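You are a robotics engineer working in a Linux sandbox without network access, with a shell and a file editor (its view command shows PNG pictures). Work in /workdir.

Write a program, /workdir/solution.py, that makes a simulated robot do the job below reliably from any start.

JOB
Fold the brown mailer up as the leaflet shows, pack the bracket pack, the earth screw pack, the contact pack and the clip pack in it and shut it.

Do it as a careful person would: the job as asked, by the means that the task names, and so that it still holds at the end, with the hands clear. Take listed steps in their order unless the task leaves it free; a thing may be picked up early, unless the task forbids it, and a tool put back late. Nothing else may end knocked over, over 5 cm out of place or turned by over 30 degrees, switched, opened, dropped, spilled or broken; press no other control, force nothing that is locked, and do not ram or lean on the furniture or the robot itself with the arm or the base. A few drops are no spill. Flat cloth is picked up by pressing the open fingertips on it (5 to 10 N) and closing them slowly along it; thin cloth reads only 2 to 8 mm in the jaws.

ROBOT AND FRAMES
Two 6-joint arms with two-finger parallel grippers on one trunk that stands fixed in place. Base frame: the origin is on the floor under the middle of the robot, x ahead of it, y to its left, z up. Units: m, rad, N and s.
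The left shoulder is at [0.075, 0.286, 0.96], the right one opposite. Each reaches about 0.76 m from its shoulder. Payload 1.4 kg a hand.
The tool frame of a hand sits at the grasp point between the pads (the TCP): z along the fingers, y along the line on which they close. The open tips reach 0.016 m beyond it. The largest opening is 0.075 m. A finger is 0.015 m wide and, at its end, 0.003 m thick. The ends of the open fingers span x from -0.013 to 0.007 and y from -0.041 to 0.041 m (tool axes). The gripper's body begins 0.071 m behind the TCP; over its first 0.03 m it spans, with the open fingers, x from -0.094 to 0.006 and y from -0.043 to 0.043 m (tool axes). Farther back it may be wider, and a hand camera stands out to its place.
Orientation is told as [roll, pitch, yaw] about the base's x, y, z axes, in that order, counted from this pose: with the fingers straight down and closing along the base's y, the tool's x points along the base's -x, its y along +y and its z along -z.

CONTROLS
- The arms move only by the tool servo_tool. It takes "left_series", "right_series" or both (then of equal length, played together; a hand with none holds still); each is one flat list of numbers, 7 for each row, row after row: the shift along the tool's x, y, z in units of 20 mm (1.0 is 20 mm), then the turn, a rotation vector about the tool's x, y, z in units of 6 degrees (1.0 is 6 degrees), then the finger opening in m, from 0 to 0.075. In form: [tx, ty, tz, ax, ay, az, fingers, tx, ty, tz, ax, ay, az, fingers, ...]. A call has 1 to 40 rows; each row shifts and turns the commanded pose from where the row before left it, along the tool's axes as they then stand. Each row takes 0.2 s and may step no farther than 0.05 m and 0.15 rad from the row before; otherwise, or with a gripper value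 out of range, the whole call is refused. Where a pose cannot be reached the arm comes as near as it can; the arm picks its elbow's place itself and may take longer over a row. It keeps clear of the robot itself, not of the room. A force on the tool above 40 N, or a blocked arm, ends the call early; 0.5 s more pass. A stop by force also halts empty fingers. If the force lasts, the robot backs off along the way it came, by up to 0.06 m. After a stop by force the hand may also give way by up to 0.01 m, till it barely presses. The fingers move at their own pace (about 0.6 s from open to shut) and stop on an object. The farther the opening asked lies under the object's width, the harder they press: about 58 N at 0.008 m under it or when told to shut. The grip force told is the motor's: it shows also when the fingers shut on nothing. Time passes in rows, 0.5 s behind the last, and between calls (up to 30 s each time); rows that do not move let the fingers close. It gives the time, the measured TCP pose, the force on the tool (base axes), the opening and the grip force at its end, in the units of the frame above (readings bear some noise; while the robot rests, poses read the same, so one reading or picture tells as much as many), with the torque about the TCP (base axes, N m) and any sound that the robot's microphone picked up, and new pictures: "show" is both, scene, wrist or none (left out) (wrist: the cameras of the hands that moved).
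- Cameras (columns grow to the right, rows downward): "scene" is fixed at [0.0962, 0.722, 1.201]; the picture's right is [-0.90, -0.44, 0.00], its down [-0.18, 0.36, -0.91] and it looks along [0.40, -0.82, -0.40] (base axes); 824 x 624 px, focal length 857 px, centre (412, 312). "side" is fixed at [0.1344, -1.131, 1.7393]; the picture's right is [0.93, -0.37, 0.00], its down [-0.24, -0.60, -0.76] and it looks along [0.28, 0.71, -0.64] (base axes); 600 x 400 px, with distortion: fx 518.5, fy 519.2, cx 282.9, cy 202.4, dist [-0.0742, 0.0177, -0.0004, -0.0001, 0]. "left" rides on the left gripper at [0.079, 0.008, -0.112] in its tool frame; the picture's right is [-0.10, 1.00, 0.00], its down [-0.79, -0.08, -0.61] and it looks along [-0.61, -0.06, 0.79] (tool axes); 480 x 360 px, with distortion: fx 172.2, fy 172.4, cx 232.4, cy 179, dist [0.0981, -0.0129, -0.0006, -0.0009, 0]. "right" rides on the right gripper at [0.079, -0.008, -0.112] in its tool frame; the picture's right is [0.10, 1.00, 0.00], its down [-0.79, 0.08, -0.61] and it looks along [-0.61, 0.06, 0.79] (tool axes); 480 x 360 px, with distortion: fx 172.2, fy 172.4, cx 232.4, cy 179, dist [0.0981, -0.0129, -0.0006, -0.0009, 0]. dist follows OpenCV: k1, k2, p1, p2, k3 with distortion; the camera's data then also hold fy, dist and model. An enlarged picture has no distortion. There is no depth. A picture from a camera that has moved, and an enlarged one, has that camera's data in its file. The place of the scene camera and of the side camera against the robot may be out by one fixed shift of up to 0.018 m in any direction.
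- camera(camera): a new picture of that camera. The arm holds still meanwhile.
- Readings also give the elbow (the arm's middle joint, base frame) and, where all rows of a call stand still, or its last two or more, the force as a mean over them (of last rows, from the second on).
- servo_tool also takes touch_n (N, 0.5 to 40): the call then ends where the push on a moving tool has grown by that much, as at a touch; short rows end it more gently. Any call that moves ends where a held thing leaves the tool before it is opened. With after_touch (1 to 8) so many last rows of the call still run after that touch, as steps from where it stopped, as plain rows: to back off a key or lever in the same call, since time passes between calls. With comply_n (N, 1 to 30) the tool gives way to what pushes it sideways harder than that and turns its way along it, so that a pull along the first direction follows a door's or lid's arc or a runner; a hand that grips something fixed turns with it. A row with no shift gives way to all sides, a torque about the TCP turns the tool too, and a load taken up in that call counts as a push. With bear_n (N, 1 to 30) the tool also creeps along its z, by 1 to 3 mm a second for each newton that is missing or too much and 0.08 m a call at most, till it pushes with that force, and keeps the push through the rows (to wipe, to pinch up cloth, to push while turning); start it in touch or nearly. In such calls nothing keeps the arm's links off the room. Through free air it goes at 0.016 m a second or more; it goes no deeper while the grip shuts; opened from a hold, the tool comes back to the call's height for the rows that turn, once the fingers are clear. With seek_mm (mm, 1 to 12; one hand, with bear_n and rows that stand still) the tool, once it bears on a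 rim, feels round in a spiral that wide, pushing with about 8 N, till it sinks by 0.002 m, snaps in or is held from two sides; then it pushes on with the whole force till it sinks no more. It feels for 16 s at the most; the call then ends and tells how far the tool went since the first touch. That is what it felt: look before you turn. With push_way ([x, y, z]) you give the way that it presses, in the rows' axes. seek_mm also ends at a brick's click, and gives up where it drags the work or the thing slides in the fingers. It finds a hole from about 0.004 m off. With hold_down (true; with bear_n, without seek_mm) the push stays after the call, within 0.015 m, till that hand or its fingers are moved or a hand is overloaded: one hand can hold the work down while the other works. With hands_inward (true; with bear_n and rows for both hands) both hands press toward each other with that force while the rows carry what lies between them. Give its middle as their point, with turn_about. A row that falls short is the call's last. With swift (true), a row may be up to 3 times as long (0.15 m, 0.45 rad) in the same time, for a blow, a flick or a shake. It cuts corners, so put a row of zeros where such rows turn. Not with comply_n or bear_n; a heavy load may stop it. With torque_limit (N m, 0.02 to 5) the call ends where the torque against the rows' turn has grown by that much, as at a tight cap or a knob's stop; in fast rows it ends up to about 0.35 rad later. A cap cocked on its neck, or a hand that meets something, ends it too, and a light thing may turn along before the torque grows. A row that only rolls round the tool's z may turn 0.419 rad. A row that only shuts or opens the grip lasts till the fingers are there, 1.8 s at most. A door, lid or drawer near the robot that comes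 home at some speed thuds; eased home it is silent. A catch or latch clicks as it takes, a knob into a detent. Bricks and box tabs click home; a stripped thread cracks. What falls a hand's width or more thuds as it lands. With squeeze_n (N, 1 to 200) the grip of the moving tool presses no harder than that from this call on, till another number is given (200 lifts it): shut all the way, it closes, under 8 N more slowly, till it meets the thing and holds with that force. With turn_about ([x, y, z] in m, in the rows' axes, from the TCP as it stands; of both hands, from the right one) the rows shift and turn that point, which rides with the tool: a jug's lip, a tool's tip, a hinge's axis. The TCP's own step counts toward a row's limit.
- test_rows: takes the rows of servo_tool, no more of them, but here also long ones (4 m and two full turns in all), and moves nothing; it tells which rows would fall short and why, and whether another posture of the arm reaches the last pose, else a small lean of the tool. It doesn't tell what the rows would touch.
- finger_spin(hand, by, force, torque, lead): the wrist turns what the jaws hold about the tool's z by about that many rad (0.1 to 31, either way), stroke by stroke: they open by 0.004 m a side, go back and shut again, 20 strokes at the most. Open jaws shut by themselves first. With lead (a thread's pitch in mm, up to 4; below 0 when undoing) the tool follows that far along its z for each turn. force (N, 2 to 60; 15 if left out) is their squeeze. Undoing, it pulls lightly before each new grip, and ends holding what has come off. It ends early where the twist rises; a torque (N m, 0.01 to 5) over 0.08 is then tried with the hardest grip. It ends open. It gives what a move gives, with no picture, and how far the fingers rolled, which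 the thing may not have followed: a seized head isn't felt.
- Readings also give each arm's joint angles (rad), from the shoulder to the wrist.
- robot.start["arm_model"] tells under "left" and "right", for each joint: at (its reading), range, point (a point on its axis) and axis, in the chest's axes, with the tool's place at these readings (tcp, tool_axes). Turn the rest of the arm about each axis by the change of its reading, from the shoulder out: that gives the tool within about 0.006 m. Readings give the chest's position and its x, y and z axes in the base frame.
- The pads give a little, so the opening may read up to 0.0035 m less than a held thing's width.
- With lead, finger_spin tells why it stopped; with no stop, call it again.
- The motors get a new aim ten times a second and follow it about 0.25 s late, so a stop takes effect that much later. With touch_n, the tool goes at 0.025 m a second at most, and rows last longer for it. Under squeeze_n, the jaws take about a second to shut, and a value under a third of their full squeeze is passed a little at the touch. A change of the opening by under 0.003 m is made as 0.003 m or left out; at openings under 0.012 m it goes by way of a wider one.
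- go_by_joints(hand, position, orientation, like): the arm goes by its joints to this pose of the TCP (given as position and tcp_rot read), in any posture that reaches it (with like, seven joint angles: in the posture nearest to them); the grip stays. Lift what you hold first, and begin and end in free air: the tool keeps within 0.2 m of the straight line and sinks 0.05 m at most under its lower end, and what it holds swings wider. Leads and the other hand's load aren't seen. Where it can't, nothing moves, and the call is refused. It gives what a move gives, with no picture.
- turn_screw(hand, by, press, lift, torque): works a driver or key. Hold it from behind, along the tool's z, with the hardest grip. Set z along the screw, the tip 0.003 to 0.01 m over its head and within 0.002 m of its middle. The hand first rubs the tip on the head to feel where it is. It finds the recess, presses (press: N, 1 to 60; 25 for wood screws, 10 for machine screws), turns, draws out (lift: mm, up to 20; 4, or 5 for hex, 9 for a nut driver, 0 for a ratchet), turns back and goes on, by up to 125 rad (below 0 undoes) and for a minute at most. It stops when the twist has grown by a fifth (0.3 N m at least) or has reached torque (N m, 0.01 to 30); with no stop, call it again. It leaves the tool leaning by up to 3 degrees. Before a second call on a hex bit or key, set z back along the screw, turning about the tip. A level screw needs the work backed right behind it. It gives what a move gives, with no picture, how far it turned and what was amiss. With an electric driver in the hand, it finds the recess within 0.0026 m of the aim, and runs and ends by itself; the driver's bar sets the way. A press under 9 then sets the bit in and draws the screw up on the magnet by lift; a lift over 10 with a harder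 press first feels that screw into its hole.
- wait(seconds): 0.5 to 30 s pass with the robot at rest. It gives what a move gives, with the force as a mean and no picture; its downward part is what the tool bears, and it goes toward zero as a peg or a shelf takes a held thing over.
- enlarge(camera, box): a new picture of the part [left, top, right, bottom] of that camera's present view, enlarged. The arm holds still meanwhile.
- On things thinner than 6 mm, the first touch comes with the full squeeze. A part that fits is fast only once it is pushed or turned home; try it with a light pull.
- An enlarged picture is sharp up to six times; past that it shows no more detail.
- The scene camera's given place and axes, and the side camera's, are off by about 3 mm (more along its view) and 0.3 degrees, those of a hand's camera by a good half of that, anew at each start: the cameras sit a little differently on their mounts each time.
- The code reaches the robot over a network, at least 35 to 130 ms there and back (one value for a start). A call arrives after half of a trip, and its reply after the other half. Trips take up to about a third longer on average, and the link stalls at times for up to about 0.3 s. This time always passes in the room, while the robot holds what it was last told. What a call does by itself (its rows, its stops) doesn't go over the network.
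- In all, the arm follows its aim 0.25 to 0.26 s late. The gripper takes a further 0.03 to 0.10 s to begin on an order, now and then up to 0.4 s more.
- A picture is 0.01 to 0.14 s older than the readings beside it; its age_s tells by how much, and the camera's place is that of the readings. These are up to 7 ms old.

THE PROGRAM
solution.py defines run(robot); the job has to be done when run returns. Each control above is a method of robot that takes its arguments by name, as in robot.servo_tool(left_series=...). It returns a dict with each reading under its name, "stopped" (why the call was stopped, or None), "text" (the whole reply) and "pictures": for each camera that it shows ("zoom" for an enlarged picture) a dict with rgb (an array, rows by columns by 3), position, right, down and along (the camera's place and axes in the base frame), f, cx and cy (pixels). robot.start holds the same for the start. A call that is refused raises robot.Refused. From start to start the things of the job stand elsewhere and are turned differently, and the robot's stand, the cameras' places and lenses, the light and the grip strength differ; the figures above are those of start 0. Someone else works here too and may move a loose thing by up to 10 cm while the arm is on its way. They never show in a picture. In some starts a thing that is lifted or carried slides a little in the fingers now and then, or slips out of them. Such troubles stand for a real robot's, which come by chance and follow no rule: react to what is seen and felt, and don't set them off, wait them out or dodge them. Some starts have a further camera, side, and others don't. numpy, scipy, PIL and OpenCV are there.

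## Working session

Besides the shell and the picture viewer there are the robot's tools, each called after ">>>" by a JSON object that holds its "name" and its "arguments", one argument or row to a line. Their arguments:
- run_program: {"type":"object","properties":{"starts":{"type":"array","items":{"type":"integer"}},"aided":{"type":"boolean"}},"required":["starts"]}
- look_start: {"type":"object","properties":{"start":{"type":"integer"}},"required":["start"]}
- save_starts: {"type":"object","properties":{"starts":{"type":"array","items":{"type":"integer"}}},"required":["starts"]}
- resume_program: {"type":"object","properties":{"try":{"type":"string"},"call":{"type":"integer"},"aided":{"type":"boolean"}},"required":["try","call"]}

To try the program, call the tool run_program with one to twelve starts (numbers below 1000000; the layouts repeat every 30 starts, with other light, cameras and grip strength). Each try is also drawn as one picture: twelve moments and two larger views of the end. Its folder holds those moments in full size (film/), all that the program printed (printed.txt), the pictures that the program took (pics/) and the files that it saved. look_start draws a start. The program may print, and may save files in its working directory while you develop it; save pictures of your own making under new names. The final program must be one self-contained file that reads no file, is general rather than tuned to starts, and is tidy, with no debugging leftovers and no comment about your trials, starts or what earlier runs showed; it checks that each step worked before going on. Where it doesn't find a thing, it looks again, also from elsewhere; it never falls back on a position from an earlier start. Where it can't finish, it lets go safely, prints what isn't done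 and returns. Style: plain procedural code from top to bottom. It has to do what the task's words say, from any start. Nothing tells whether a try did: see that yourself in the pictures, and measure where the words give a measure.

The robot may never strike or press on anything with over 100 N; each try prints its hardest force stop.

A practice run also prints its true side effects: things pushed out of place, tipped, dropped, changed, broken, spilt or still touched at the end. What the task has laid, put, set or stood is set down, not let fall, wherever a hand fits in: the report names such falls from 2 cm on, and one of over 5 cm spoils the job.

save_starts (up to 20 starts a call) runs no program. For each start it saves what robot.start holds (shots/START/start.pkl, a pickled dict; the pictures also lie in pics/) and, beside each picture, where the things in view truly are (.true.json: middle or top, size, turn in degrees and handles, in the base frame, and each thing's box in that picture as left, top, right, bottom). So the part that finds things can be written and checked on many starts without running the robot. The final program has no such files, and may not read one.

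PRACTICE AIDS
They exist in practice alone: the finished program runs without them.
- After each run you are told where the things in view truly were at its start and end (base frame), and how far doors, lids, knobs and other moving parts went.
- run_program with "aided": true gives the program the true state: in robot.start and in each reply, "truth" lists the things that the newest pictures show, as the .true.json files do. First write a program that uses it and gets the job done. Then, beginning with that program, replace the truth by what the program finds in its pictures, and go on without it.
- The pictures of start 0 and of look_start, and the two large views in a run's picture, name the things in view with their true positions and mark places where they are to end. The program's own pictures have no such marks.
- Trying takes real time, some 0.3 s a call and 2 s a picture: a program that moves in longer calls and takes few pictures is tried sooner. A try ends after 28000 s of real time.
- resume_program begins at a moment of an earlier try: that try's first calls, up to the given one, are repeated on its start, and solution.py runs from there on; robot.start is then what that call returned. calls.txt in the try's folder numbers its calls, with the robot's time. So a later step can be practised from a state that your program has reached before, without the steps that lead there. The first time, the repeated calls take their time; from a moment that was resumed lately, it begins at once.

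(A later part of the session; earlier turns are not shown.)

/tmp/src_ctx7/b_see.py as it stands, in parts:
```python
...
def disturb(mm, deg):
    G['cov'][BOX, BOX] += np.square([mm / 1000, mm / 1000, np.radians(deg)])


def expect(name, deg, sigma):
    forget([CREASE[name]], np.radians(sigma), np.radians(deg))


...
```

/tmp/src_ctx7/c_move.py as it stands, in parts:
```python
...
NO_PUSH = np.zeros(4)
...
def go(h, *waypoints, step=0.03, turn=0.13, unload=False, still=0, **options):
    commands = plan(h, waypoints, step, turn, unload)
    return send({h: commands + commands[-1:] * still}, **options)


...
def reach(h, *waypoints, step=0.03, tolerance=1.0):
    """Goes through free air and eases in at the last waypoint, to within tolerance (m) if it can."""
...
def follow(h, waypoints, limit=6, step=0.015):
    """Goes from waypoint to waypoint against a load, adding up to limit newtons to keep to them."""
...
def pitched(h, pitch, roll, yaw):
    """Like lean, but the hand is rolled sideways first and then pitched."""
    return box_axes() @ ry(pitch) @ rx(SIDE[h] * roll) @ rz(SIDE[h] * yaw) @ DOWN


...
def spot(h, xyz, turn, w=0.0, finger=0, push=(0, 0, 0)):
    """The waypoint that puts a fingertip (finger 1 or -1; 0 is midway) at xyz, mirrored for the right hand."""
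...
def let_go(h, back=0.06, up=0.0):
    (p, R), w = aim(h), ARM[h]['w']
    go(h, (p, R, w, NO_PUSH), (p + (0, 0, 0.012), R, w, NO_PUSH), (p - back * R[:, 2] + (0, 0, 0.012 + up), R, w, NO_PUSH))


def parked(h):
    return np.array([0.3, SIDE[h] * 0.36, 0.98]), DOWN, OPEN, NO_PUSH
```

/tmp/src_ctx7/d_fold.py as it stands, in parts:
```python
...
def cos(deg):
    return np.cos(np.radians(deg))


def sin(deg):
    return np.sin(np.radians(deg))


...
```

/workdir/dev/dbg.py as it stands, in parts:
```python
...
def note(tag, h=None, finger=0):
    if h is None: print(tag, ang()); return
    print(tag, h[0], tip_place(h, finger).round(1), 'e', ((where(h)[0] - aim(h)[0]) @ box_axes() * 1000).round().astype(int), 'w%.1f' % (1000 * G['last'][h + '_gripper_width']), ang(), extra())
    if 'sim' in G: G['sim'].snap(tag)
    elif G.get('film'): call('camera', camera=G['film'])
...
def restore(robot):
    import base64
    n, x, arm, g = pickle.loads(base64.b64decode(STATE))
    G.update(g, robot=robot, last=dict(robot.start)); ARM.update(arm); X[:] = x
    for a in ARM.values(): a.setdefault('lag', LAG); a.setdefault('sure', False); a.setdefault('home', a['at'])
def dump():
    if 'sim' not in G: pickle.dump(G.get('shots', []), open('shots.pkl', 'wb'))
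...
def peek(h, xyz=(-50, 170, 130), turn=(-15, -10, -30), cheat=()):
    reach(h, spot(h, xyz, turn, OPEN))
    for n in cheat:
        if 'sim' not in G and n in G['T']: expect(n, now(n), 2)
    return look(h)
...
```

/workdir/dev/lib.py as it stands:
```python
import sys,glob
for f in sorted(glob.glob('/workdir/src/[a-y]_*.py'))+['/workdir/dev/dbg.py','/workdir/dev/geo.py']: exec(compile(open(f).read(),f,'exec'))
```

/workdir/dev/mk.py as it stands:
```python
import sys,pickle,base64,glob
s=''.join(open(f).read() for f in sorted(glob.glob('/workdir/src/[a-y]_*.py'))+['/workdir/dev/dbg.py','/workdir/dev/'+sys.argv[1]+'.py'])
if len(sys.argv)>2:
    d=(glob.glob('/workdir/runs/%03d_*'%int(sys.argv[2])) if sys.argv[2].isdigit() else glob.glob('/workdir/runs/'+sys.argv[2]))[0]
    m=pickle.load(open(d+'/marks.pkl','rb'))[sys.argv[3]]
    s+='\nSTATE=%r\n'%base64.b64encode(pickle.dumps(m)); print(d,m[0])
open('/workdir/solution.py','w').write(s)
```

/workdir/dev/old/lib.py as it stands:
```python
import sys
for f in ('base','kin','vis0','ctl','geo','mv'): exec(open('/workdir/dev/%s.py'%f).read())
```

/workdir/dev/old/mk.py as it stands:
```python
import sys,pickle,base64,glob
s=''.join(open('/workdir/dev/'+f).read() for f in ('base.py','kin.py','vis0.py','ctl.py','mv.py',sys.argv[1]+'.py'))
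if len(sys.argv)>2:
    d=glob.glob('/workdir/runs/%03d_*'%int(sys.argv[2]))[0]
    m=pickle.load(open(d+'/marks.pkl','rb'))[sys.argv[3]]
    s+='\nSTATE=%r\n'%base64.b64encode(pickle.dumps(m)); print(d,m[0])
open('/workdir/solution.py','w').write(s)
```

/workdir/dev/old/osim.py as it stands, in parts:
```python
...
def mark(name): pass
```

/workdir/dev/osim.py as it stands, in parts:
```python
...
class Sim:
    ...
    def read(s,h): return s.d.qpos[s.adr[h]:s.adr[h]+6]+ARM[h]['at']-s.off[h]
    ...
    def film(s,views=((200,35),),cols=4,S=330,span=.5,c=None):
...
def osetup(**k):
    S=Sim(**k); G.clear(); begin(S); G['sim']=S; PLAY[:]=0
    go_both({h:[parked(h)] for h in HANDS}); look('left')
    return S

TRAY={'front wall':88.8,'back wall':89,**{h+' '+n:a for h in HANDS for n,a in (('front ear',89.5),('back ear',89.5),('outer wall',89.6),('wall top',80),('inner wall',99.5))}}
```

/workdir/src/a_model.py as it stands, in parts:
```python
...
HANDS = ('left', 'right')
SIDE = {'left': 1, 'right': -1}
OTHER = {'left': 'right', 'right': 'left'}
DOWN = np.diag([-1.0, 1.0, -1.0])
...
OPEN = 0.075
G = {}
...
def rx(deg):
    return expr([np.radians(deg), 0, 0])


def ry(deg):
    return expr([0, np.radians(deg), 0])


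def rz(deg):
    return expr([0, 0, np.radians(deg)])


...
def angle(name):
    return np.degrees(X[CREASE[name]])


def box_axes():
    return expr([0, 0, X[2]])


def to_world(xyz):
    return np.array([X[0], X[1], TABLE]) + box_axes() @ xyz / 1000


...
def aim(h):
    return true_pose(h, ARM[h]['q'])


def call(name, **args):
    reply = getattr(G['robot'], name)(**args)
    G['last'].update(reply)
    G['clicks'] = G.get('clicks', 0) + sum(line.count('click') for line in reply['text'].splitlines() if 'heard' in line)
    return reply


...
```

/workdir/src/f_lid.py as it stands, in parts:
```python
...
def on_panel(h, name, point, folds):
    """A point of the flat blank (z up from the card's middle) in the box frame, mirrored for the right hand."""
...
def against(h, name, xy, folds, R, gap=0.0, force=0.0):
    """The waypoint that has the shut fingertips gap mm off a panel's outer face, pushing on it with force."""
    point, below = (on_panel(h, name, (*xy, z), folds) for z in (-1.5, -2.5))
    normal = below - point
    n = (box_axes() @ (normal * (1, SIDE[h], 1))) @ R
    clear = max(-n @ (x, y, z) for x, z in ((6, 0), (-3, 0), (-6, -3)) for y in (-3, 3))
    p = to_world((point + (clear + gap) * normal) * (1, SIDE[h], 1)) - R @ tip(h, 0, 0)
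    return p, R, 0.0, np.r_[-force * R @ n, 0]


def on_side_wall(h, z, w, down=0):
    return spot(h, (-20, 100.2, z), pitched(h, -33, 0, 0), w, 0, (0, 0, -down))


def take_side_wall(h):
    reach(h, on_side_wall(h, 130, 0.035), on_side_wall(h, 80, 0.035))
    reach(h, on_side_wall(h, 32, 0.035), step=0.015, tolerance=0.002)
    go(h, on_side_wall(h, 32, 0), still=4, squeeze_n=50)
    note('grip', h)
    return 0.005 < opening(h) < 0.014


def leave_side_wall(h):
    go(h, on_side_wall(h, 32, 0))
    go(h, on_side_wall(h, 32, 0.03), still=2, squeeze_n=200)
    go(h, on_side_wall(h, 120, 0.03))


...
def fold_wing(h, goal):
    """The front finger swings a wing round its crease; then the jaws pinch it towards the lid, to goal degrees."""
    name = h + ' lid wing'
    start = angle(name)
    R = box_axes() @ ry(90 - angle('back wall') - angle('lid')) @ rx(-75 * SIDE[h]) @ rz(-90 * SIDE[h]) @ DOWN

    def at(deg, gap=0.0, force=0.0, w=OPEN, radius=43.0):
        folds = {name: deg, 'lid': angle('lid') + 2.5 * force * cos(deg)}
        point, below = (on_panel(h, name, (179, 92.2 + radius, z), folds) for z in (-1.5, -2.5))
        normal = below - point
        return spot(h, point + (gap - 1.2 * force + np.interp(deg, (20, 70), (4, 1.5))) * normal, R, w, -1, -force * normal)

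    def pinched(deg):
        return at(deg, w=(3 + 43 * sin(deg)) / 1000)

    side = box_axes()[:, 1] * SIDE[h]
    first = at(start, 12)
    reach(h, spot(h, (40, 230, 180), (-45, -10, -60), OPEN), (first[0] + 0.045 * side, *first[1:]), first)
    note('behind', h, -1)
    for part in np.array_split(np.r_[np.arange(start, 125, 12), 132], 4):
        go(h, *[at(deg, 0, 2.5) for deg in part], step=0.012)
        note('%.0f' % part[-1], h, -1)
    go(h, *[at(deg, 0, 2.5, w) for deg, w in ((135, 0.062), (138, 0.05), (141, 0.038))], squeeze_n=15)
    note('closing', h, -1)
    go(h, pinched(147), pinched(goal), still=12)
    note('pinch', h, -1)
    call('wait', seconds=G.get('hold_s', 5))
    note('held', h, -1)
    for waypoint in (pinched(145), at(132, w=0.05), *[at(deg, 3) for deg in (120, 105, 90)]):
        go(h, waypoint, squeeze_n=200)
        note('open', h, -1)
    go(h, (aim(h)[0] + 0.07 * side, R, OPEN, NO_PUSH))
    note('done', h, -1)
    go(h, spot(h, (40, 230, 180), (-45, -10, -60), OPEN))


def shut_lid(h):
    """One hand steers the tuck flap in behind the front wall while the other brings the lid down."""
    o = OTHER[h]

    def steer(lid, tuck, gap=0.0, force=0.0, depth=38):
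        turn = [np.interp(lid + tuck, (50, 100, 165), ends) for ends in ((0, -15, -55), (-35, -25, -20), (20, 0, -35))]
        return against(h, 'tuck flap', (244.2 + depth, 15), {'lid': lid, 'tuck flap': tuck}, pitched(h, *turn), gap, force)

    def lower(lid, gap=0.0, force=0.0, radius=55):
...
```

>>> {"name": "resume_program", "arguments": {
  "try": "044_start20",
  "call": 375,
  "aided": true
}}

```text
start 20: the program ran to its end; ended at 763 s after 66 calls; force stops 0; side effects: none; picture: runs/046_start20/film.png
truly, at the start (base frame, m): brown mailer middle [0.391, 0.021, 0.741], turned -93.0 degrees; bracket pack middle [0.426, 0.355, 0.752], turned -137.0 degrees; brown mailer inside top [0.395, 0.021, 0.743], turned -93.0 degrees; earth screw pack middle [0.582, 0.207, 0.749], turned -159.0 degrees; contact pack middle [0.422, -0.367, 0.75], turned -88.0 degrees; clip pack middle [0.504, -0.269, 0.749], turned 121.0 degrees; brown mailer left front ear middle [0.306, 0.153, 0.741], turned to -0.0 degrees (shut 90.0, open 0.0); brown mailer front wall middle [0.298, 0.026, 0.741], turned to 0.0 degrees (shut 90.0, open 0.0); brown mailer left outer wall middle [0.398, 0.156, 0.741], turned to 0.0 degrees (shut 90.0, open 0.0); brown mailer right front ear middle [0.293, -0.101, 0.741], turned to -0.0 degrees (shut 90.0, open 0.0); brown mailer left wall top middle [0.399, 0.191, 0.741], turned to 0.0 degrees (shut 90.0, open 0.0); brown mailer right outer wall middle [0.384, -0.113, 0.741], turned to 0.0 degrees (shut 90.0, open 0.0); brown mailer right wall top middle [0.383, -0.148, 0.741], turned to 0.0 degrees (shut 90.0, open 0.0); brown mailer left inner wall middle [0.401, 0.225, 0.741], turned to 0.0 degrees (shut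 90.0, open 0.0); brown mailer right inner wall middle [0.381, -0.182, 0.741], turned to 0.0 degrees (shut 90.0, open 0.0); brown mailer left back ear middle [0.489, 0.144, 0.741], turned to 0.0 degrees (shut 90.0, open 0.0)
truly, at the end (base frame, m): brown mailer middle [0.406, -0.002, 0.741], turned -92.0 degrees; bracket pack middle [0.439, -0.005, 0.755], turned 86.0 degrees; brown mailer inside top [0.41, -0.002, 0.743], turned -92.0 degrees; earth screw pack middle [0.389, 0.051, 0.752], turned 178.0 degrees; contact pack middle [0.387, -0.006, 0.753], turned -2.0 degrees; clip pack middle [0.386, -0.055, 0.752], turned 178.0 degrees; brown mailer right lid wing middle [0.475, -0.12, 0.865], turned to 1.3 degrees (shut 90.0, open 0.0); brown mailer right wall top middle [0.403, -0.102, 0.805], turned to 80.1 degrees (shut 90.0, open 0.0); brown mailer left lid wing middle [0.483, 0.111, 0.865], turned to 0.8 degrees (shut 90.0, open 0.0); brown mailer left wall top middle [0.41, 0.098, 0.805], turned to 80.4 degrees (shut 90.0, open 0.0); brown mailer right outer wall middle [0.403, -0.106, 0.773], turned to 89.6 degrees (shut 90.0, open 0.0); brown mailer right inner wall middle [0.403, -0.099, 0.775], turned to 99.2 degrees (shut 90.0, open 0.0); brown mailer left outer wall middle [0.41, 0.101, 0.773], turned to 89.6 degrees (shut 90.0, open 0.0); brown mailer left inner wall middle [0.41, 0.094, 0.775], turned to 98.9 degrees (shut 90.0, open 0.0); brown mailer right back ear middle [0.438, -0.103, 0.772], turned to 89.5 degrees (shut 90.0, open 0.0); brown mailer left back ear middle [0.444, 0.097, 0.772], turned to 89.5 degrees (shut 90.0, open 0.0)
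truly, parts that move: brown mailer left front ear turns from 90 (shut) to 0 (open) degrees: -0 at the start, -0 to -0 on the way, -0 at the end; brown mailer front wall turns from 90 (shut) to 0 (open) degrees: 0 at the start, 0 to 89.3 on the way, 89.3 at the end; brown mailer left outer wall turns from 90 (shut) to 0 (open) degrees: 0 at the start, 0 to 89.6 on the way, 89.6 at the end; brown mailer right front ear turns from 90 (shut) to 0 (open) degrees: -0 at the start, -0 to 89.7 on the way, 89.5 at the end; brown mailer left wall top turns from 90 (shut) to 0 (open) degrees: 0 at the start, 0 to 80.4 on the way, 80.4 at the end; brown mailer right outer wall turns from 90 (shut) to 0 (open) degrees: 0 at the start, 0 to 90.1 on the way, 89.6 at the end; brown mailer right wall top turns from 90 (shut) to 0 (open) degrees: 0 at the start, 0 to 80.1 on the way, 80.1 at the end; brown mailer left inner wall turns from 90 (shut) to 0 (open) degrees: 0 at the start, 0 to 98.9 on the way, 98.9 at the end
 e [ 2 -1 -1] w45.4 li=-9 tfl=51 | 407 -1 0 a-2 t0 
away l [-43.2 201.6 134.3] e [3 1 2] w75.0 li=-9 tfl=51 | 407 -1 0 a-2 t0 
   bracket pack [27. -4. 15.] yaw 88 0
   earth screw pack [-24.  50.  12.] yaw 179 0
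   contact pack [  20. -367.   10.] yaw -86 0
   clip pack [ 103. -270.    9.] yaw 117 0
 look#2 l True 0.75 moved [-0.4 -1.1  0.1] fwa=88/89 bwa=89/89 li=-10/-9 tfl=52/51 lfea=90/? lbea=89/90 lowa=91/90 lwto=80/80 liwa=100/99 rfea=90/? rbea=90/? rowa=90/? rwto=85/? riwa=95/?
 look#3 r True 0.85 moved [-0.3  0.6  0.8] fwa=88/89 bwa=89/89 li=-10/-9 tfl=51/51 lfea=90/? lbea=89/? lowa=91/? lwto=80/? liwa=100/? rfea=90/? rbea=90/90 rowa=90/90 rwto=85/80 riwa=95/99
contact pack (-88.0, -22, 0)
at r [ 22.3 367.1   8.9] e [1 0 0] w58.0  | 407 -1 0 a-2 t0 
lifted r [ 20.4 367.2  39.6] e [-1  0 -4] w35.6  | 407 -1 0 a-2 t0 
beside r [-14.1 192.9  88.4] e [1 2 0] w35.6 li=-9 tfl=51 | 407 -1 0 a-2 t0 
over r [-21.    2.4  87.9] e [-1 -1 -1] w35.6 li=-9 | 407 -1 0 a-2 t0 
down r [-20.9   1.6  12.6] e [-1  0  3] w35.6  | 407 -1 0 a-2 t0 
free r [-44.   -1.4 113.7] e [ 2  2 -3] w40.6 li=-9 tfl=51 | 407 -1 0 a-2 t0 
away r [-44.4 201.9 133.2] e [ 1 -2 -1] w74.6 li=-9 tfl=51 | 407 -1 0 a-2 t0 
   bracket pack [27. -4. 15.] yaw 88 0
   earth screw pack [-25.  49.  12.] yaw 179 0
   contact pack [-25.  -8.  13.] yaw -0 0
   clip pack [ 103. -270.    9.] yaw 117 0
 look#4 r True 0.83 moved [ 0.1 -0.3 -0. ] fwa=88/89 bwa=89/89 li=-10/-9 tfl=51/51 lfea=90/? lbea=89/? lowa=91/? lwto=80/80 liwa=100/? rfea=90/? rbea=90/90 rowa=90/90 rwto=85/80 riwa=95/99
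clip pack (295.0, -22, 0)
at r [103.3 269.5   7.2] e [0 0 0] w59.7 li=-9 tfl=51 | 407 -1 0 a-2 t0 
lifted r [102.  270.1  33.6] e [-1 -1 -8] w37.4 li=-9 tfl=51 | 407 -1 0 a-2 t0 
beside r [-11.8 193.1  86.3] e [ 4  2 -1] w37.4 li=-9 tfl=51 | 407 -1 0 a-2 t0 
over r [-19.5  50.7  84.2] e [ 0 -1 -3] w37.4 li=-9 tfl=51 | 407 -1 0 a-2 t0 
down r [-21.   50.4   9.9] e [-1  0  2] w37.4 li=-9 | 407 -1 0 a-2 t0 
free r [-42.5  48.4 112.6] e [ 3  2 -2] w43.4 li=-9 tfl=51 | 406 -2 0 a-2 t0 
away r [-44.7 200.6 131.3] e [1 0 0] w75.0 li=-9 tfl=51 | 406 -2 0 a-2 t0 
   bracket pack [26. -5. 15.] yaw 88 0
   earth screw pack [-26.  49.  12.] yaw 180 0
   contact pack [-26.  -8.  13.] yaw -0 0
   clip pack [-25. -57.  12.] yaw 180 0
 look#5 r True 0.82 moved [-1.   1.2  0.2] fwa=88/89 bwa=89/89 li=-10/-9 tfl=51/51 lfea=90/? lbea=89/? lowa=91/? lwto=80/80 liwa=100/? rfea=90/? rbea=90/90 rowa=90/90 rwto=85/80 riwa=95/99
MARK packed 441
```

```bash
cd /workdir && cut -c1-170 $(ls -d runs/* | tail -1)/printed.txt
```

```text
 look#0 l True 0.76 moved [-0.3 -0.1  0.1] fwa=88/89 bwa=89/89 li=-10/-9 tfl=52/51 lfea=90/? lbea=90/90 lowa=91/90 lwto=80/80 liwa=100/99 rfea=90/? rbea=90/? rowa=90/? rw
bracket pack (43.0, 0, 0)
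at l [  3.1 355.4  12.2] e [0 2 0] w62.0  | 407 -2 0 a-2 t0 
lifted l [  1.4 354.5  40.9] e [-2  1 -6] w39.4  | 407 -2 0 a-2 t0 
beside l [-14.3 193.2  93.5] e [ 0 -3 -3] w39.4 li=-9 tfl=51 | 407 -2 0 a-2 t0 
over l [-7.   3.8 92.9] e [-2  3 -3] w39.4 li=-9 tfl=51 | 407 -2 0 a-2 t0 
down l [31.4  1.1 22.8] e [1 0 1] w39.4 li=-9 | 407 -2 0 a-2 t0 
free l [  1.8  -0.1 122.9] e [ 1 -1 -4] w45.4 li=-9 tfl=51 | 407 -2 0 a-2 t0 
away l [ -1.2 204.2 138.9] e [-2  3 -1] w75.0 li=-9 tfl=51 | 407 -2 0 a-2 t0 
   bracket pack [28. -5. 15.] yaw 88 0
   earth screw pack [162. 219.   9.] yaw -170 0
   contact pack [  21. -367.   10.] yaw -86 0
   clip pack [ 103. -270.    9.] yaw 117 0
 look#1 l True 0.76 moved [0.2 0.  0.2] fwa=88/89 bwa=89/89 li=-10/-9 tfl=52/51 lfea=90/? lbea=90/90 lowa=91/90 lwto=80/80 liwa=100/99 rfea=90/? rbea=90/? rowa=90/? rwto=
earth screw pack (8.0, -22, 0)
at l [164.2 218.3   8.5] e [2 0 1] w63.1 li=-9 tfl=51 | 407 -2 0 a-2 t0 
lifted l [157.1 220.3  32.5] e [-4  2 -9] w39.4 li=-9 tfl=51 | 407 -2 0 a-2 t0 
beside l [-14.4 192.7  85.3] e [ 1 -2 -2] w39.4 li=-9 tfl=51 | 407 -2 0 a-2 t0 
over l [-22.8  52.   82.3] e [-3  3 -4] w39.4 li=-9 tfl=51 | 407 -2 0 a-2 t0 
down l [-21.3  49.9  10.6] e [-2  1  3] w39.4 li=-9 | 407 -2 0 a-2 t0 
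free l [-43.9  48.2 114. ] e [ 2 -1 -1] w45.4 li=-9 tfl=51 | 407 -1 0 a-2 t0 
away l [-43.2 201.6 134.3] e [3 1 2] w75.0 li=-9 tfl=51 | 407 -1 0 a-2 t0 
   bracket pack [27. -4. 15.] yaw 88 0
   earth screw pack [-24.  50.  12.] yaw 179 0
   contact pack [  20. -367.   10.] yaw -86 0
   clip pack [ 103. -270.    9.] yaw 117 0
 look#2 l True 0.75 moved [-0.4 -1.1  0.1] fwa=88/89 bwa=89/89 li=-10/-9 tfl=52/51 lfea=90/? lbea=89/90 lowa=91/90 lwto=80/80 liwa=100/99 rfea=90/? rbea=90/? rowa=90/? rw
 look#3 r True 0.85 moved [-0.3  0.6  0.8] fwa=88/89 bwa=89/89 li=-10/-9 tfl=51/51 lfea=90/? lbea=89/? lowa=91/? lwto=80/? liwa=100/? rfea=90/? rbea=90/90 rowa=90/90 rwto
contact pack (-88.0, -22, 0)
at r [ 22.3 367.1   8.9] e [1 0 0] w58.0  | 407 -1 0 a-2 t0 
lifted r [ 20.4 367.2  39.6] e [-1  0 -4] w35.6  | 407 -1 0 a-2 t0 
beside r [-14.1 192.9  88.4] e [1 2 0] w35.6 li=-9 tfl=51 | 407 -1 0 a-2 t0 
over r [-21.    2.4  87.9] e [-1 -1 -1] w35.6 li=-9 | 407 -1 0 a-2 t0 
down r [-20.9   1.6  12.6] e [-1  0  3] w35.6  | 407 -1 0 a-2 t0 
free r [-44.   -1.4 113.7] e [ 2  2 -3] w40.6 li=-9 tfl=51 | 407 -1 0 a-2 t0 
away r [-44.4 201.9 133.2] e [ 1 -2 -1] w74.6 li=-9 tfl=51 | 407 -1 0 a-2 t0 
   bracket pack [27. -4. 15.] yaw 88 0
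   earth screw pack [-25.  49.  12.] yaw 179 0
   contact pack [-25.  -8.  13.] yaw -0 0
   clip pack [ 103. -270.    9.] yaw 117 0
 look#4 r True 0.83 moved [ 0.1 -0.3 -0. ] fwa=88/89 bwa=89/89 li=-10/-9 tfl=51/51 lfea=90/? lbea=89/? lowa=91/? lwto=80/80 liwa=100/? rfea=90/? rbea=90/90 rowa=90/90 rwt
clip pack (295.0, -22, 0)
at r [103.3 269.5   7.2] e [0 0 0] w59.7 li=-9 tfl=51 | 407 -1 0 a-2 t0 
lifted r [102.  270.1  33.6] e [-1 -1 -8] w37.4 li=-9 tfl=51 | 407 -1 0 a-2 t0 
beside r [-11.8 193.1  86.3] e [ 4  2 -1] w37.4 li=-9 tfl=51 | 407 -1 0 a-2 t0 
over r [-19.5  50.7  84.2] e [ 0 -1 -3] w37.4 li=-9 tfl=51 | 407 -1 0 a-2 t0 
down r [-21.   50.4   9.9] e [-1  0  2] w37.4 li=-9 | 407 -1 0 a-2 t0 
free r [-42.5  48.4 112.6] e [ 3  2 -2] w43.4 li=-9 tfl=51 | 406 -2 0 a-2 t0 
away r [-44.7 200.6 131.3] e [1 0 0] w75.0 li=-9 tfl=51 | 406 -2 0 a-2 t0 
   bracket pack [26. -5. 15.] yaw 88 0
   earth screw pack [-26.  49.  12.] yaw 180 0
   contact pack [-26.  -8.  13.] yaw -0 0
   clip pack [-25. -57.  12.] yaw 180 0
 look#5 r True 0.82 moved [-1.   1.2  0.2] fwa=88/89 bwa=89/89 li=-10/-9 tfl=51/51 lfea=90/? lbea=89/? lowa=91/? lwto=80/80 liwa=100/? rfea=90/? rbea=90/90 rowa=90/90 rwt
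MARK packed 441
```

```bash
cd /workdir
python - <<'E'
s=open('/workdir/src/f_lid.py').read()
a=s.index("def shut_lid(h):")
s=s[:a]+'''def press_side_wall(h, force=18):
    """Holds the mailer down by the top of a side wall, leaning away from the lid's path."""
    def at(z, down=0):
        return spot(h, (-5, 103, z), pitched(h, -18, -42, 0), 0.009, 0, (0, 0, -down))

    reach(h, at(130), at(78), tolerance=0.002)
    go(h, at(63), step=0.004)
    go(h, at(63, force))
    note('pressed', h)


def shut_lid(h):
    """One finger brings the lid down while the other bends the tuck flap in behind the front wall."""
    def over(lid, tuck, depth=41, gap=0.0, force=0.0, y=55.0, radius=79):
        folds = {'lid': lid, 'tuck flap': tuck}
        back = on_panel(h, 'lid', (124.6 + radius, y, -1.5), folds)
        front = on_panel(h, 'tuck flap', (244.2 + depth, y, -1.5), folds)
        w = min(OPEN, np.linalg.norm(back - front) / 1000)
        theta = np.degrees(np.arctan2(back[0] - front[0], front[2] - back[2]))
        slant = np.interp(theta, (15, 50, 85), (-5, 8, 32))
        R = box_axes() @ rx(SIDE[h] * np.interp(theta, (15, 85), (14, 0))) @ ry(-theta) @ rz(-SIDE[h] * slant) @ rx(-90 * SIDE[h]) @ DOWN
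        inward = np.array([-cos(lid), 0, -sin(lid)])
        point = to_world((back - gap * inward) * (1, SIDE[h], 1))
        return point - R @ (0.004, SIDE[h] * G.get('sg', 1) * w / 2, 0.014), R, w, np.r_[box_axes() @ (force * inward), 0]

    lid, tuck = angle('lid'), angle('tuck flap')
    reach(h, spot(h, (40, 230, 200), (-50, -10, 0), OPEN), over(lid, tuck, 41, 18, y=130))
    go(h, over(lid, tuck, 41, 18), step=0.015)
    note('beside', h)
    for deg in (0, 15, 30, 44):
        go(h, over(deg, tuck, force=2.2), step=0.012)
        note(deg, h)
    for step in ((46, 70), (47, 88), (48, 104), (50, 116), (57, 116), (63, 114, 39), (70, 110, 30), (76, 104, 21)):
        go(h, over(*step, force=2.5), step=0.008, still=1)
        note(step[0], h)
    go(h, over(80, 50, 18, force=3, radius=84), over(88, 0, 18, force=4, radius=90), step=0.008)
    note('down', h)
    go(h, over(90, -10, 18, force=10, radius=90), still=3)
    note('press', h)
    go(h, over(90, -10, 18, 10, radius=90), over(90, -10, 18, 60, radius=90, y=130))
    note('free', h)
'''
open('/workdir/src/f_lid.py','w').write(s)
E
cat > dev/e30.py <<'E'
def run(robot):
    if 'sim' not in G: restore(robot)
    G['min']=1.5; G['hide']=('wall',' ear')
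    h,o='left','right'
    press_side_wall(o); disturb(2,1); peek(h,(-70,190,170),(-20,-30,-20))
    shut_lid(h); let_go(o,.08); call('wait',seconds=10); disturb(2,1); expect('lid',88,10); expect('tuck flap',92,5); peek(h,(-70,190,170),(-20,-30,-20)); note('end')
    mark('shut')
    dump()
E
cat > /tmp/t2.py <<'E'
exec(open('/workdir/dev/lib.py').read()); exec(open('/workdir/dev/osim.py').read()); exec(open('/workdir/dev/'+sys.argv[1]+'.py').read())
S=osetup(box=(.405,0,0),mu=float(sys.argv[2]),folds={'lid':-12,'tuck flap':51,'left lid wing':96,'right lid wing':96},lock=TRAY,load=.25)
run(S); S.film(((100,5),),6,260,.4)
E
python - <<'E'
exec(open('/workdir/dev/lib.py').read())
for h in HANDS:
    R=ry(-90)@rx(-90*SIDE[h])@DOWN; print(h,R.round(2).T)
E
python /tmp/t2.py e30 .6
```

```text
left [[-0.  0. -1.]
 [ 1.  0. -0.]
 [ 0. -1. -0.]]
right [[-0.  0. -1.]
 [-1.  0.  0.]
 [ 0.  1. -0.]]
pressed r [ -6.2 102.1  65. ] e [-1  1  0] w9.7 llwi=96 li=-12 rlwi=96 tfl=51 | 405 0 0 a-0 t0  :: r.f+1.0>rwt:19
beside l [ 97.4  45.4 174.7] e [0 0 1] w74.9 llwi=96 li=-12 rlwi=96 tfl=51 | 405 1 0 a-0 t0  :: r.f+1.0>rwt:21
0 l [ 53.6  46.1 178.6] e [-2  0 -1] w75.0 llwi=96 rlwi=96 tfl=51 | 404 1 0 a0 t0  :: l.f+1.1>lid:2 l.f-1.0>tf:1 r.f+1.0>rwt:21
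15 l [ 23.7  47.9 173.5] e [-2 -1  0] w75.0 llwi=96 li=13 rlwi=96 tfl=52 | 404 1 0 a0 t0  :: l.f+1.0>lid:2 l.f+1.1>lid:2 l.f-1.0>tf:1 r.f+1.0>rwt:21
30 l [ -3.3  49.5 160.6] e [-2 -1  0] w75.0 llwi=96 li=28 rlwi=96 tfl=52 | 404 1 0 a0 t0  :: l.f+1.0>lid:2 l.f-1.0>tf:1 r.f+1.0>rwt:21
44 l [-24.7  50.  142.2] e [-1 -1  0] w75.0 llwi=96 li=42 rlwi=96 tfl=52 | 404 2 0 a0 t0  :: l.f+1.0>lid:2 l.f-1.0>tf:1 r.f+1.0>rwt:21
46 l [-35.6  50.5 129. ] e [-10  -1  -3] w68.6 llwi=96 li=51 rlwi=96 tfl=52 | 404 2 0 a0 t0  :: l.f+1.0>lid:2 l.f-1.0>tf:1 r.f+1.0>rwt:21
47 l [-42.1  50.8 119.2] e [-18   0  -6] w60.8 llwi=96 li=58 rlwi=96 tfl=53 | 404 2 0 a0 t0  :: l.f+1.0>lid:1 l.f-1.0>tf:2 r.f+1.0>rwt:21
48 l [-46.7  50.8 109.9] e [-25   0 -10] w52.7 llwi=96 li=64 rlwi=96 tfl=54 | 404 2 0 a0 t0  :: l.f-1.0>tf:2 r.f+1.0>rwt:21
50 l [-50.4  50.8 100.3] e [-30   0 -14] w45.9 llwi=96 li=70 rlwi=96 tfl=56 | 404 2 0 a0 t0  :: l.f+1.0>lid:1 l.f-1.0>tf:3 r.f+1.0>rwt:21
57 l [-53.4  51.1  89.5] e [-27   0 -15] w45.9 llwi=96 li=76 rlwi=96 tfl=56 | 404 2 0 a-0 t0  TIGHT l3:0.56 :: l.f-1.0>tf:3 r.f+1.0>rwt:21
63 l [-54.6  51.4  80.1] e [-25   0 -16] w46.0 llwi=96 li=81 rlwi=96 tfl=56 | 405 2 0 a-0 t0  TIGHT l3:0.50 :: l.f-1.0>tf:3 r.f+1.0>rwt:21
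70 l [-53.5  51.8  77.6] e [-20   1 -12] w43.9 llwi=96 li=82 rlwi=96 tfl=56 | 405 2 0 a-0 t0  TIGHT l3:0.54 :: l.f+1.0>lid:1 l.f-1.0>tf:3 r.f+1.0>rwt:21
76 l [-49.8  51.8  76.9] e [-14   1  -8] w43.2 llwi=96 li=83 rlwi=96 tfl=54 | 405 2 0 a-0 t0  :: l.f+1.0>lid:2 l.f-1.0>tf:2 r.f+1.0>rwt:21
down l [-50.2  51.3  76.7] e [1 0 0] w47.6 llwi=96 li=86 rlwi=96 tfl=44 | 404 3 0 a-0 t0  :: l.f+1.0>lid:7 l.f-1.0>tf:2 r.f+1.0>rwt:24
press l [-56.   52.   76.5] e [-5  1  2] w46.9 llwi=96 li=87 rlwi=96 tfl=32 | 396 4 0 a-1 t0  :: l.f+1.0>lid:14 r.f+1.0>rwt:26
free l [-50.4 125.8 134. ] e [0 0 0] w47.2 llwi=96 li=53 rlwi=96 tfl=33 | 395 4 0 a-1 t0  :: l.f+1.0>lid:15 l.f-1.0>tf:1 r.f+1.0>rwt:24
end llwi=96 li=52 rlwi=96 tfl=33 | 395 5 0 a-2 t0
```

```bash
cd /workdir && python - <<'E'
s=open('/workdir/src/f_lid.py').read()
s=s.replace("""R, w, np.r_[box_axes() @ (force * inward), 0]""","""R, w, np.r_[box_axes() @ push, 0]""")
s=s.replace("""        point = to_world((back - gap""","""        bend = 165 / depth * np.clip((tuck - start) / 50, 0, 1) * (lid < 72)
        push = (force - bend * (depth + 120 * cos(tuck)) / radius) * inward + bend * np.array([-cos(lid + tuck), 0, -sin(lid + tuck)])
        point = to_world((back - gap""")
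s=s.replace("    lid, tuck = angle('lid'), angle('tuck flap')\n    reach(h, spot(h, (40, 230, 200), (-50, -10, 0), OPEN), over(lid, tuck, 41, 18, y=130))","    lid = angle('lid')\n    tuck = start = angle('tuck flap')\n    reach(h, spot(h, (40, 230, 200), (-50, -10, 0), OPEN), over(lid, tuck, 41, 18, y=130))")
s=s.replace("""    for deg in (0, 15, 30, 44):""","""    for deg in (0, 15, 30, 40):""")
s=s.replace("""((46, 70), (47, 88), (48, 104), (50, 116), (57, 116), (63, 114, 39), (70, 110, 30), (76, 104, 21)):
        go(h, over(*step, force=2.5), step=0.008, still=1)""","""((41, 70), (42, 88), (43, 104), (45, 116), (50, 117), (57, 117), (63, 115, 39), (70, 110, 30), (76, 104, 21)):
        follow(h, [over(*step, force=2.3)], limit=3, step=0.008)""")
s=s.replace("over(88, 0, 18, force=4, radius=90), step=0.008)","over(88, 0, 18, force=4, radius=90), step=0.008, unload=True)")
s=s.replace(" * G.get('sg', 1)","")
open('/workdir/src/f_lid.py','w').write(s)
E
python /tmp/t2.py e30 .6 | grep -v follow
```

```text
pressed r [ -6.2 102.1  65. ] e [-1  1  0] w9.7 llwi=96 li=-12 rlwi=96 tfl=51 | 405 0 0 a-0 t0  :: r.f+1.0>rwt:19
beside l [ 97.4  45.4 174.7] e [0 0 1] w74.9 llwi=96 li=-12 rlwi=96 tfl=51 | 405 1 0 a-0 t0  :: r.f+1.0>rwt:21
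0 l [ 53.6  46.1 178.6] e [-2  0 -1] w75.0 llwi=96 rlwi=96 tfl=51 | 404 1 0 a0 t0  :: l.f+1.1>lid:2 l.f-1.0>tf:1 r.f+1.0>rwt:21
15 l [ 23.7  47.9 173.5] e [-2 -1  0] w75.0 llwi=96 li=13 rlwi=96 tfl=52 | 404 1 0 a0 t0  :: l.f+1.0>lid:2 l.f+1.1>lid:2 l.f-1.0>tf:1 r.f+1.0>rwt:21
30 l [ -3.3  49.5 160.6] e [-2 -1  0] w75.0 llwi=96 li=28 rlwi=96 tfl=52 | 404 1 0 a0 t0  :: l.f+1.0>lid:2 l.f-1.0>tf:1 r.f+1.0>rwt:21
40 l [-19.2  50.1 148. ] e [-2 -1  0] w75.0 llwi=96 li=38 rlwi=96 tfl=52 | 404 2 0 a0 t0  :: l.f+1.0>lid:2 l.f-1.0>tf:1 r.f+1.0>rwt:21
41 l [-26.1  49.4 139.9] e [-7 -2  0] w68.7 llwi=96 li=45 rlwi=96 tfl=54 | 404 2 0 a0 t0  :: 
42 l [-22.4  49.2 133.3] e [-4 -2  1] w61.0 llwi=96 li=46 rlwi=96 tfl=77 | 404 2 0 a0 t0  :: 
43 l [-22.3  49.8 125. ] e [-6 -1 -2] w52.9 llwi=96 li=50 rlwi=96 tfl=93 | 404 2 0 a-0 t0  :: 
45 l [-21.8  50.5 118.9] e [-7  0 -3] w46.1 llwi=96 li=53 rlwi=96 tfl=107 | 405 2 0 a-0 t0  :: 
50 l [-21.9  51.4 112.9] e [-3  0 -2] w45.4 llwi=96 li=57 rlwi=96 tfl=112 | 406 2 0 a-1 t0  :: 
57 l [-23.1  52.9 103.3] e [ 1  2 -1] w45.4 llwi=96 li=63 rlwi=96 tfl=112 | 408 2 0 a-2 t0  :: 
63 l [-24.6  53.4  96.6] e [4 2 0] w45.5 llwi=96 li=66 rlwi=96 tfl=112 | 409 2 0 a-2 t0  :: 
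70 l [-19.   54.1  96.1] e [13  3  6] w44.2 llwi=96 li=65 rlwi=96 tfl=115 | 411 2 0 a-4 t0  :: 
76 l [-26.1  54.3  87.7] e [9 3 3] w43.8 llwi=96 li=72 rlwi=96 tfl=107 | 411 2 0 a-4 t0  :: 
down l [-46.8  55.4  70.4] e [ 4  4 -6] w47.7 llwi=96 li=90 rlwi=96 tfl=89 | 411 3 0 a-4 t0  :: l.f+1.0>lid:4 l.f-1.0>tf:3 r.f+1.0>rwt:23
press l [-50.4  56.3  71.5] e [ 0  5 -2] w47.0 llwi=96 li=92 rlwi=96 tfl=88 | 405 3 0 a-5 t0  :: l.f+1.0>lid:13 r.f+1.0>rwt:23
free l [-50.4 125.8 134. ] e [0 0 0] w47.2 llwi=96 li=91 rlwi=96 tfl=89 | 404 4 0 a-5 t0  :: l.f+1.0>lid:14 r.f+1.0>rwt:24
end llwi=96 li=91 rlwi=96 tfl=89 | 404 4 0 a-5 t0
```

```bash
cd /workdir && python - <<'E'
s=open('/workdir/src/f_lid.py').read()
s=s.replace("""    R = box_axes() @ ry(90 - angle('back wall') - angle('lid')) @ rx(-75 * SIDE[h]) @ rz(-90 * SIDE[h]) @ DOWN

""","\n")
s=s.replace("""        normal = below - point
        return spot(h, point + (gap""","""        normal = below - point
        R = rz(SIDE[h] * np.interp(deg, (0, 130), (16, 4))) @ pitched(h, -angle('lid'), -75, -90)
        return spot(h, point + (gap""")
s=s.replace("(first[0] + 0.045 * side, *first[1:])","(first[0] + 0.03 * side, *first[1:])")
s=s.replace("go(h, (aim(h)[0] + 0.07 * side, R, OPEN, NO_PUSH))","go(h, (aim(h)[0] + 0.06 * side, first[1], OPEN, NO_PUSH))")
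s=s.replace("G.get('hold_s', 5)","2")
s=s.replace("        go(h, waypoint, squeeze_n=200)\n        note('open', h, -1)\n","        go(h, waypoint)\n")
open('/workdir/src/f_lid.py','w').write(s)
E
cat > dev/e31.py <<'E'
def run(robot):
    if 'sim' not in G: restore(robot)
    G['min']=1.5; G['hide']=('wall',' ear')
    P=((-70,190,170),(-20,-30,-20))
    for h in HANDS:
        o=OTHER[h]
        take_side_wall(o); go(o,on_side_wall(o,32,0,12)); disturb(2,1); peek(h,*P)
        fold_wing(h,160); expect(h+' lid wing',94,4); expect('lid',-12,4); disturb(3,1); peek(h,*P); leave_side_wall(o); go(o,parked(o))
    mark('wings')
    h,o='right','left'
    press_side_wall(o); disturb(2,1); peek(h,*P)
    G['film']='scene'
    shut_lid(h); let_go(o,.08); call('wait',seconds=20); disturb(2,1); expect('lid',88,10); expect('tuck flap',92,5); peek(h,*P); note('end')
    mark('shut')
    dump()
E
cd dev; python mk.py e31 46 packed
```

```text
/workdir/runs/046_start20 441
```

>>> {"name": "resume_program", "arguments": {
  "try": "046_start20",
  "call": 441,
  "aided": true
}}

```text
start 20: the program ran to its end; ended at 917 s after 107 calls; force stops 0; side effects: none; picture: runs/047_start20/film.png
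truly, at the start (base frame, m): brown mailer middle [0.391, 0.021, 0.741], turned -93.0 degrees; bracket pack middle [0.426, 0.355, 0.752], turned -137.0 degrees; brown mailer inside top [0.395, 0.021, 0.743], turned -93.0 degrees; earth screw pack middle [0.582, 0.207, 0.749], turned -159.0 degrees; contact pack middle [0.422, -0.367, 0.75], turned -88.0 degrees; clip pack middle [0.504, -0.269, 0.749], turned 121.0 degrees; brown mailer left front ear middle [0.306, 0.153, 0.741], turned to -0.0 degrees (shut 90.0, open 0.0); brown mailer front wall middle [0.298, 0.026, 0.741], turned to 0.0 degrees (shut 90.0, open 0.0); brown mailer left outer wall middle [0.398, 0.156, 0.741], turned to 0.0 degrees (shut 90.0, open 0.0); brown mailer right front ear middle [0.293, -0.101, 0.741], turned to -0.0 degrees (shut 90.0, open 0.0); brown mailer left wall top middle [0.399, 0.191, 0.741], turned to 0.0 degrees (shut 90.0, open 0.0); brown mailer right outer wall middle [0.384, -0.113, 0.741], turned to 0.0 degrees (shut 90.0, open 0.0); brown mailer right wall top middle [0.383, -0.148, 0.741], turned to 0.0 degrees (shut 90.0, open 0.0); brown mailer left inner wall middle [0.401, 0.225, 0.741], turned to 0.0 degrees (shut 90.0, open 0.0); brown mailer right inner wall middle [0.381, -0.182, 0.741], turned to 0.0 degrees (shut 90.0, open 0.0); brown mailer left back ear middle [0.489, 0.144, 0.741], turned to 0.0 degrees (shut 90.0, open 0.0)
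truly, at the end (base frame, m): brown mailer middle [0.407, -0.007, 0.741], turned -93.0 degrees; bracket pack middle [0.439, -0.01, 0.755], turned 86.0 degrees; brown mailer inside top [0.411, -0.007, 0.743], turned -93.0 degrees; earth screw pack middle [0.39, 0.046, 0.752], turned 177.0 degrees; contact pack middle [0.388, -0.011, 0.753], turned -2.0 degrees; clip pack middle [0.387, -0.059, 0.752], turned 177.0 degrees; brown mailer left lid wing middle [0.415, 0.085, 0.837], turned to 88.8 degrees (shut 90.0, open 0.0); brown mailer left wall top middle [0.412, 0.093, 0.804], turned to 93.0 degrees (shut 90.0, open 0.0); brown mailer left outer wall middle [0.412, 0.096, 0.773], turned to 89.6 degrees (shut 90.0, open 0.0); brown mailer left inner wall middle [0.411, 0.089, 0.773], turned to 86.4 degrees (shut 90.0, open 0.0); brown mailer right lid wing middle [0.407, -0.098, 0.837], turned to 92.3 degrees (shut 90.0, open 0.0); brown mailer right wall top middle [0.402, -0.107, 0.805], turned to 81.1 degrees (shut 90.0, open 0.0); brown mailer tuck flap middle [0.367, -0.005, 0.885], turned to 77.4 degrees (shut 90.0, open 0.0); brown mailer lid middle [0.43, -0.008, 0.851], turned to 37.8 degrees (shut 90.0, open 0.0); brown mailer right outer wall middle [0.402, -0.111, 0.773], turned to 89.6 degrees (shut 90.0, open 0.0); brown mailer right inner wall middle [0.403, -0.103, 0.775], turned to 98.2 degrees (shut 90.0, open 0.0)
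truly, parts that move: brown mailer left front ear turns from 90 (shut) to 0 (open) degrees: -0 at the start, -0 to -0 on the way, -0 at the end; brown mailer front wall turns from 90 (shut) to 0 (open) degrees: 0 at the start, 0 to 89.5 on the way, 89.5 at the end; brown mailer left outer wall turns from 90 (shut) to 0 (open) degrees: 0 at the start, 0 to 90.4 on the way, 89.6 at the end; brown mailer right front ear turns from 90 (shut) to 0 (open) degrees: -0 at the start, -0 to 89.8 on the way, 89.5 at the end; brown mailer left wall top turns from 90 (shut) to 0 (open) degrees: 0 at the start, 0 to 94.1 on the way, 93 at the end; brown mailer right outer wall turns from 90 (shut) to 0 (open) degrees: 0 at the start, 0 to 90.3 on the way, 89.6 at the end; brown mailer right wall top turns from 90 (shut) to 0 (open) degrees: 0 at the start, 0 to 81.1 on the way, 81.1 at the end; brown mailer left inner wall turns from 90 (shut) to 0 (open) degrees: 0 at the start, 0 to 99.7 on the way, 86.4 at the end
93 tfl=52 | 408 -5 0 a-3 t0 
30 r [ -1.4  48.1 156.9] e [ 0  2 -4] w75.0 llwi=84 li=28 rlwi=93 tfl=56 | 408 -6 0 a-3 t0 
40 r [-11.7  49.  149.9] e [6 2 2] w75.0 llwi=86 li=31 rlwi=93 tfl=68 | 407 -6 0 a-3 t0 
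follow r [-22.5  48.6 137. ] e [-3  3 -3] w69.6 llwi=88 li=41 rlwi=93 tfl=71 | 407 -6 0 a-3 t0 
41 r [-22.5  48.6 137. ] e [-3  3 -3] w69.6 llwi=88 li=41 rlwi=93 tfl=72 | 407 -6 0 a-3 t0 
follow r [-22.8  50.7 131.6] e [-5  0 -1] w61.2 llwi=89 li=44 rlwi=93 tfl=84 | 407 -6 0 a-3 t0 
42 r [-22.8  50.7 131.6] e [-5  0 -1] w61.2 llwi=89 li=44 rlwi=93 tfl=85 | 407 -6 0 a-3 t0 
follow r [-22.9  51.2 124. ] e [-7  0 -3] w53.0 llwi=89 li=47 rlwi=93 tfl=99 | 407 -6 0 a-3 t0 
43 r [-22.9  51.2 124. ] e [-7  0 -3] w53.0 llwi=89 li=47 rlwi=93 tfl=100 | 407 -6 0 a-3 t0 
follow r [-21.3  51.7 118.9] e [-7 -1 -3] w45.2 llwi=89 li=49 rlwi=93 tfl=113 | 407 -6 0 a-3 t0 
45 r [-21.3  51.7 118.9] e [-7 -1 -3] w45.2 llwi=89 li=49 rlwi=93 tfl=114 | 407 -6 0 a-3 t0 
follow r [-19.   52.5 114.1] e [ 0 -1 -1] w45.1 llwi=89 li=49 rlwi=93 tfl=122 | 407 -6 0 a-3 t0 
50 r [-19.   52.5 114.1] e [ 0 -1 -1] w45.1 llwi=89 li=48 rlwi=93 tfl=123 | 407 -6 0 a-3 t0 
follow r [-12.1  52.7 112. ] e [11 -2  6] w45.1 llwi=89 li=45 rlwi=93 tfl=132 | 407 -6 0 a-3 t0  TIGHT r3:0.58
57 r [-12.1  52.7 112. ] e [11 -2  6] w45.1 llwi=89 li=45 rlwi=93 tfl=132 | 407 -6 0 a-3 t0 
follow r [-14.4  51.6 107.1] e [14 -1 10] w45.2 llwi=89 li=48 rlwi=93 tfl=133 | 407 -6 0 a-3 t0  TIGHT r3:0.53
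63 r [-14.4  51.6 107.1] e [14 -1 10] w45.2 llwi=89 li=48 rlwi=93 tfl=133 | 407 -6 0 a-3 t0 
follow r [-10.6  50.  107.1] e [21 -1 16] w42.8 llwi=89 li=48 rlwi=93 tfl=136 | 408 -6 0 a-3 t0  TIGHT r3:0.57
70 r [-10.6  50.  107.1] e [21 -1 16] w42.8 llwi=89 li=48 rlwi=93 tfl=136 | 408 -6 0 a-3 t0 
follow r [-26.4  48.4  90.7] e [9 3 6] w43.2 llwi=89 li=66 rlwi=92 tfl=130 | 408 -6 0 a-3 t0 
76 r [-26.4  48.4  90.7] e [9 3 6] w43.2 llwi=89 li=66 rlwi=92 tfl=130 | 408 -6 0 a-3 t0 
down r [-25.4  48.4  96.4] e [25  2 19] w49.3 llwi=89 li=66 rlwi=92 tfl=121 | 408 -6 0 a-3 t0 
press r [-23.   49.4  94.3] e [27  1 19] w49.9 llwi=89 li=68 rlwi=92 tfl=120 | 408 -6 0 a-3 t0 
free r [-51.3 126.3 130.9] e [-1  0 -3] w47.5 llwi=89 li=38 rlwi=92 | 407 -6 0 a-3 t0 
 look#5 r True 0.51 moved [2.3 1.8 0.1] fwa=88/? bwa=89/? li=88/38 tfl=92/77 lfea=90/? lbea=89/? lowa=90/90 lwto=79/93 liwa=100/86 llwi=91/89 rfea=90/? rbea=89/? rowa=90/90 rwto=85/81 riwa=95/98 rlwi=95/92
end llwi=89 li=38 rlwi=92 tfl=77 | 407 -7 0 a-3 t0
MARK shut 548
```

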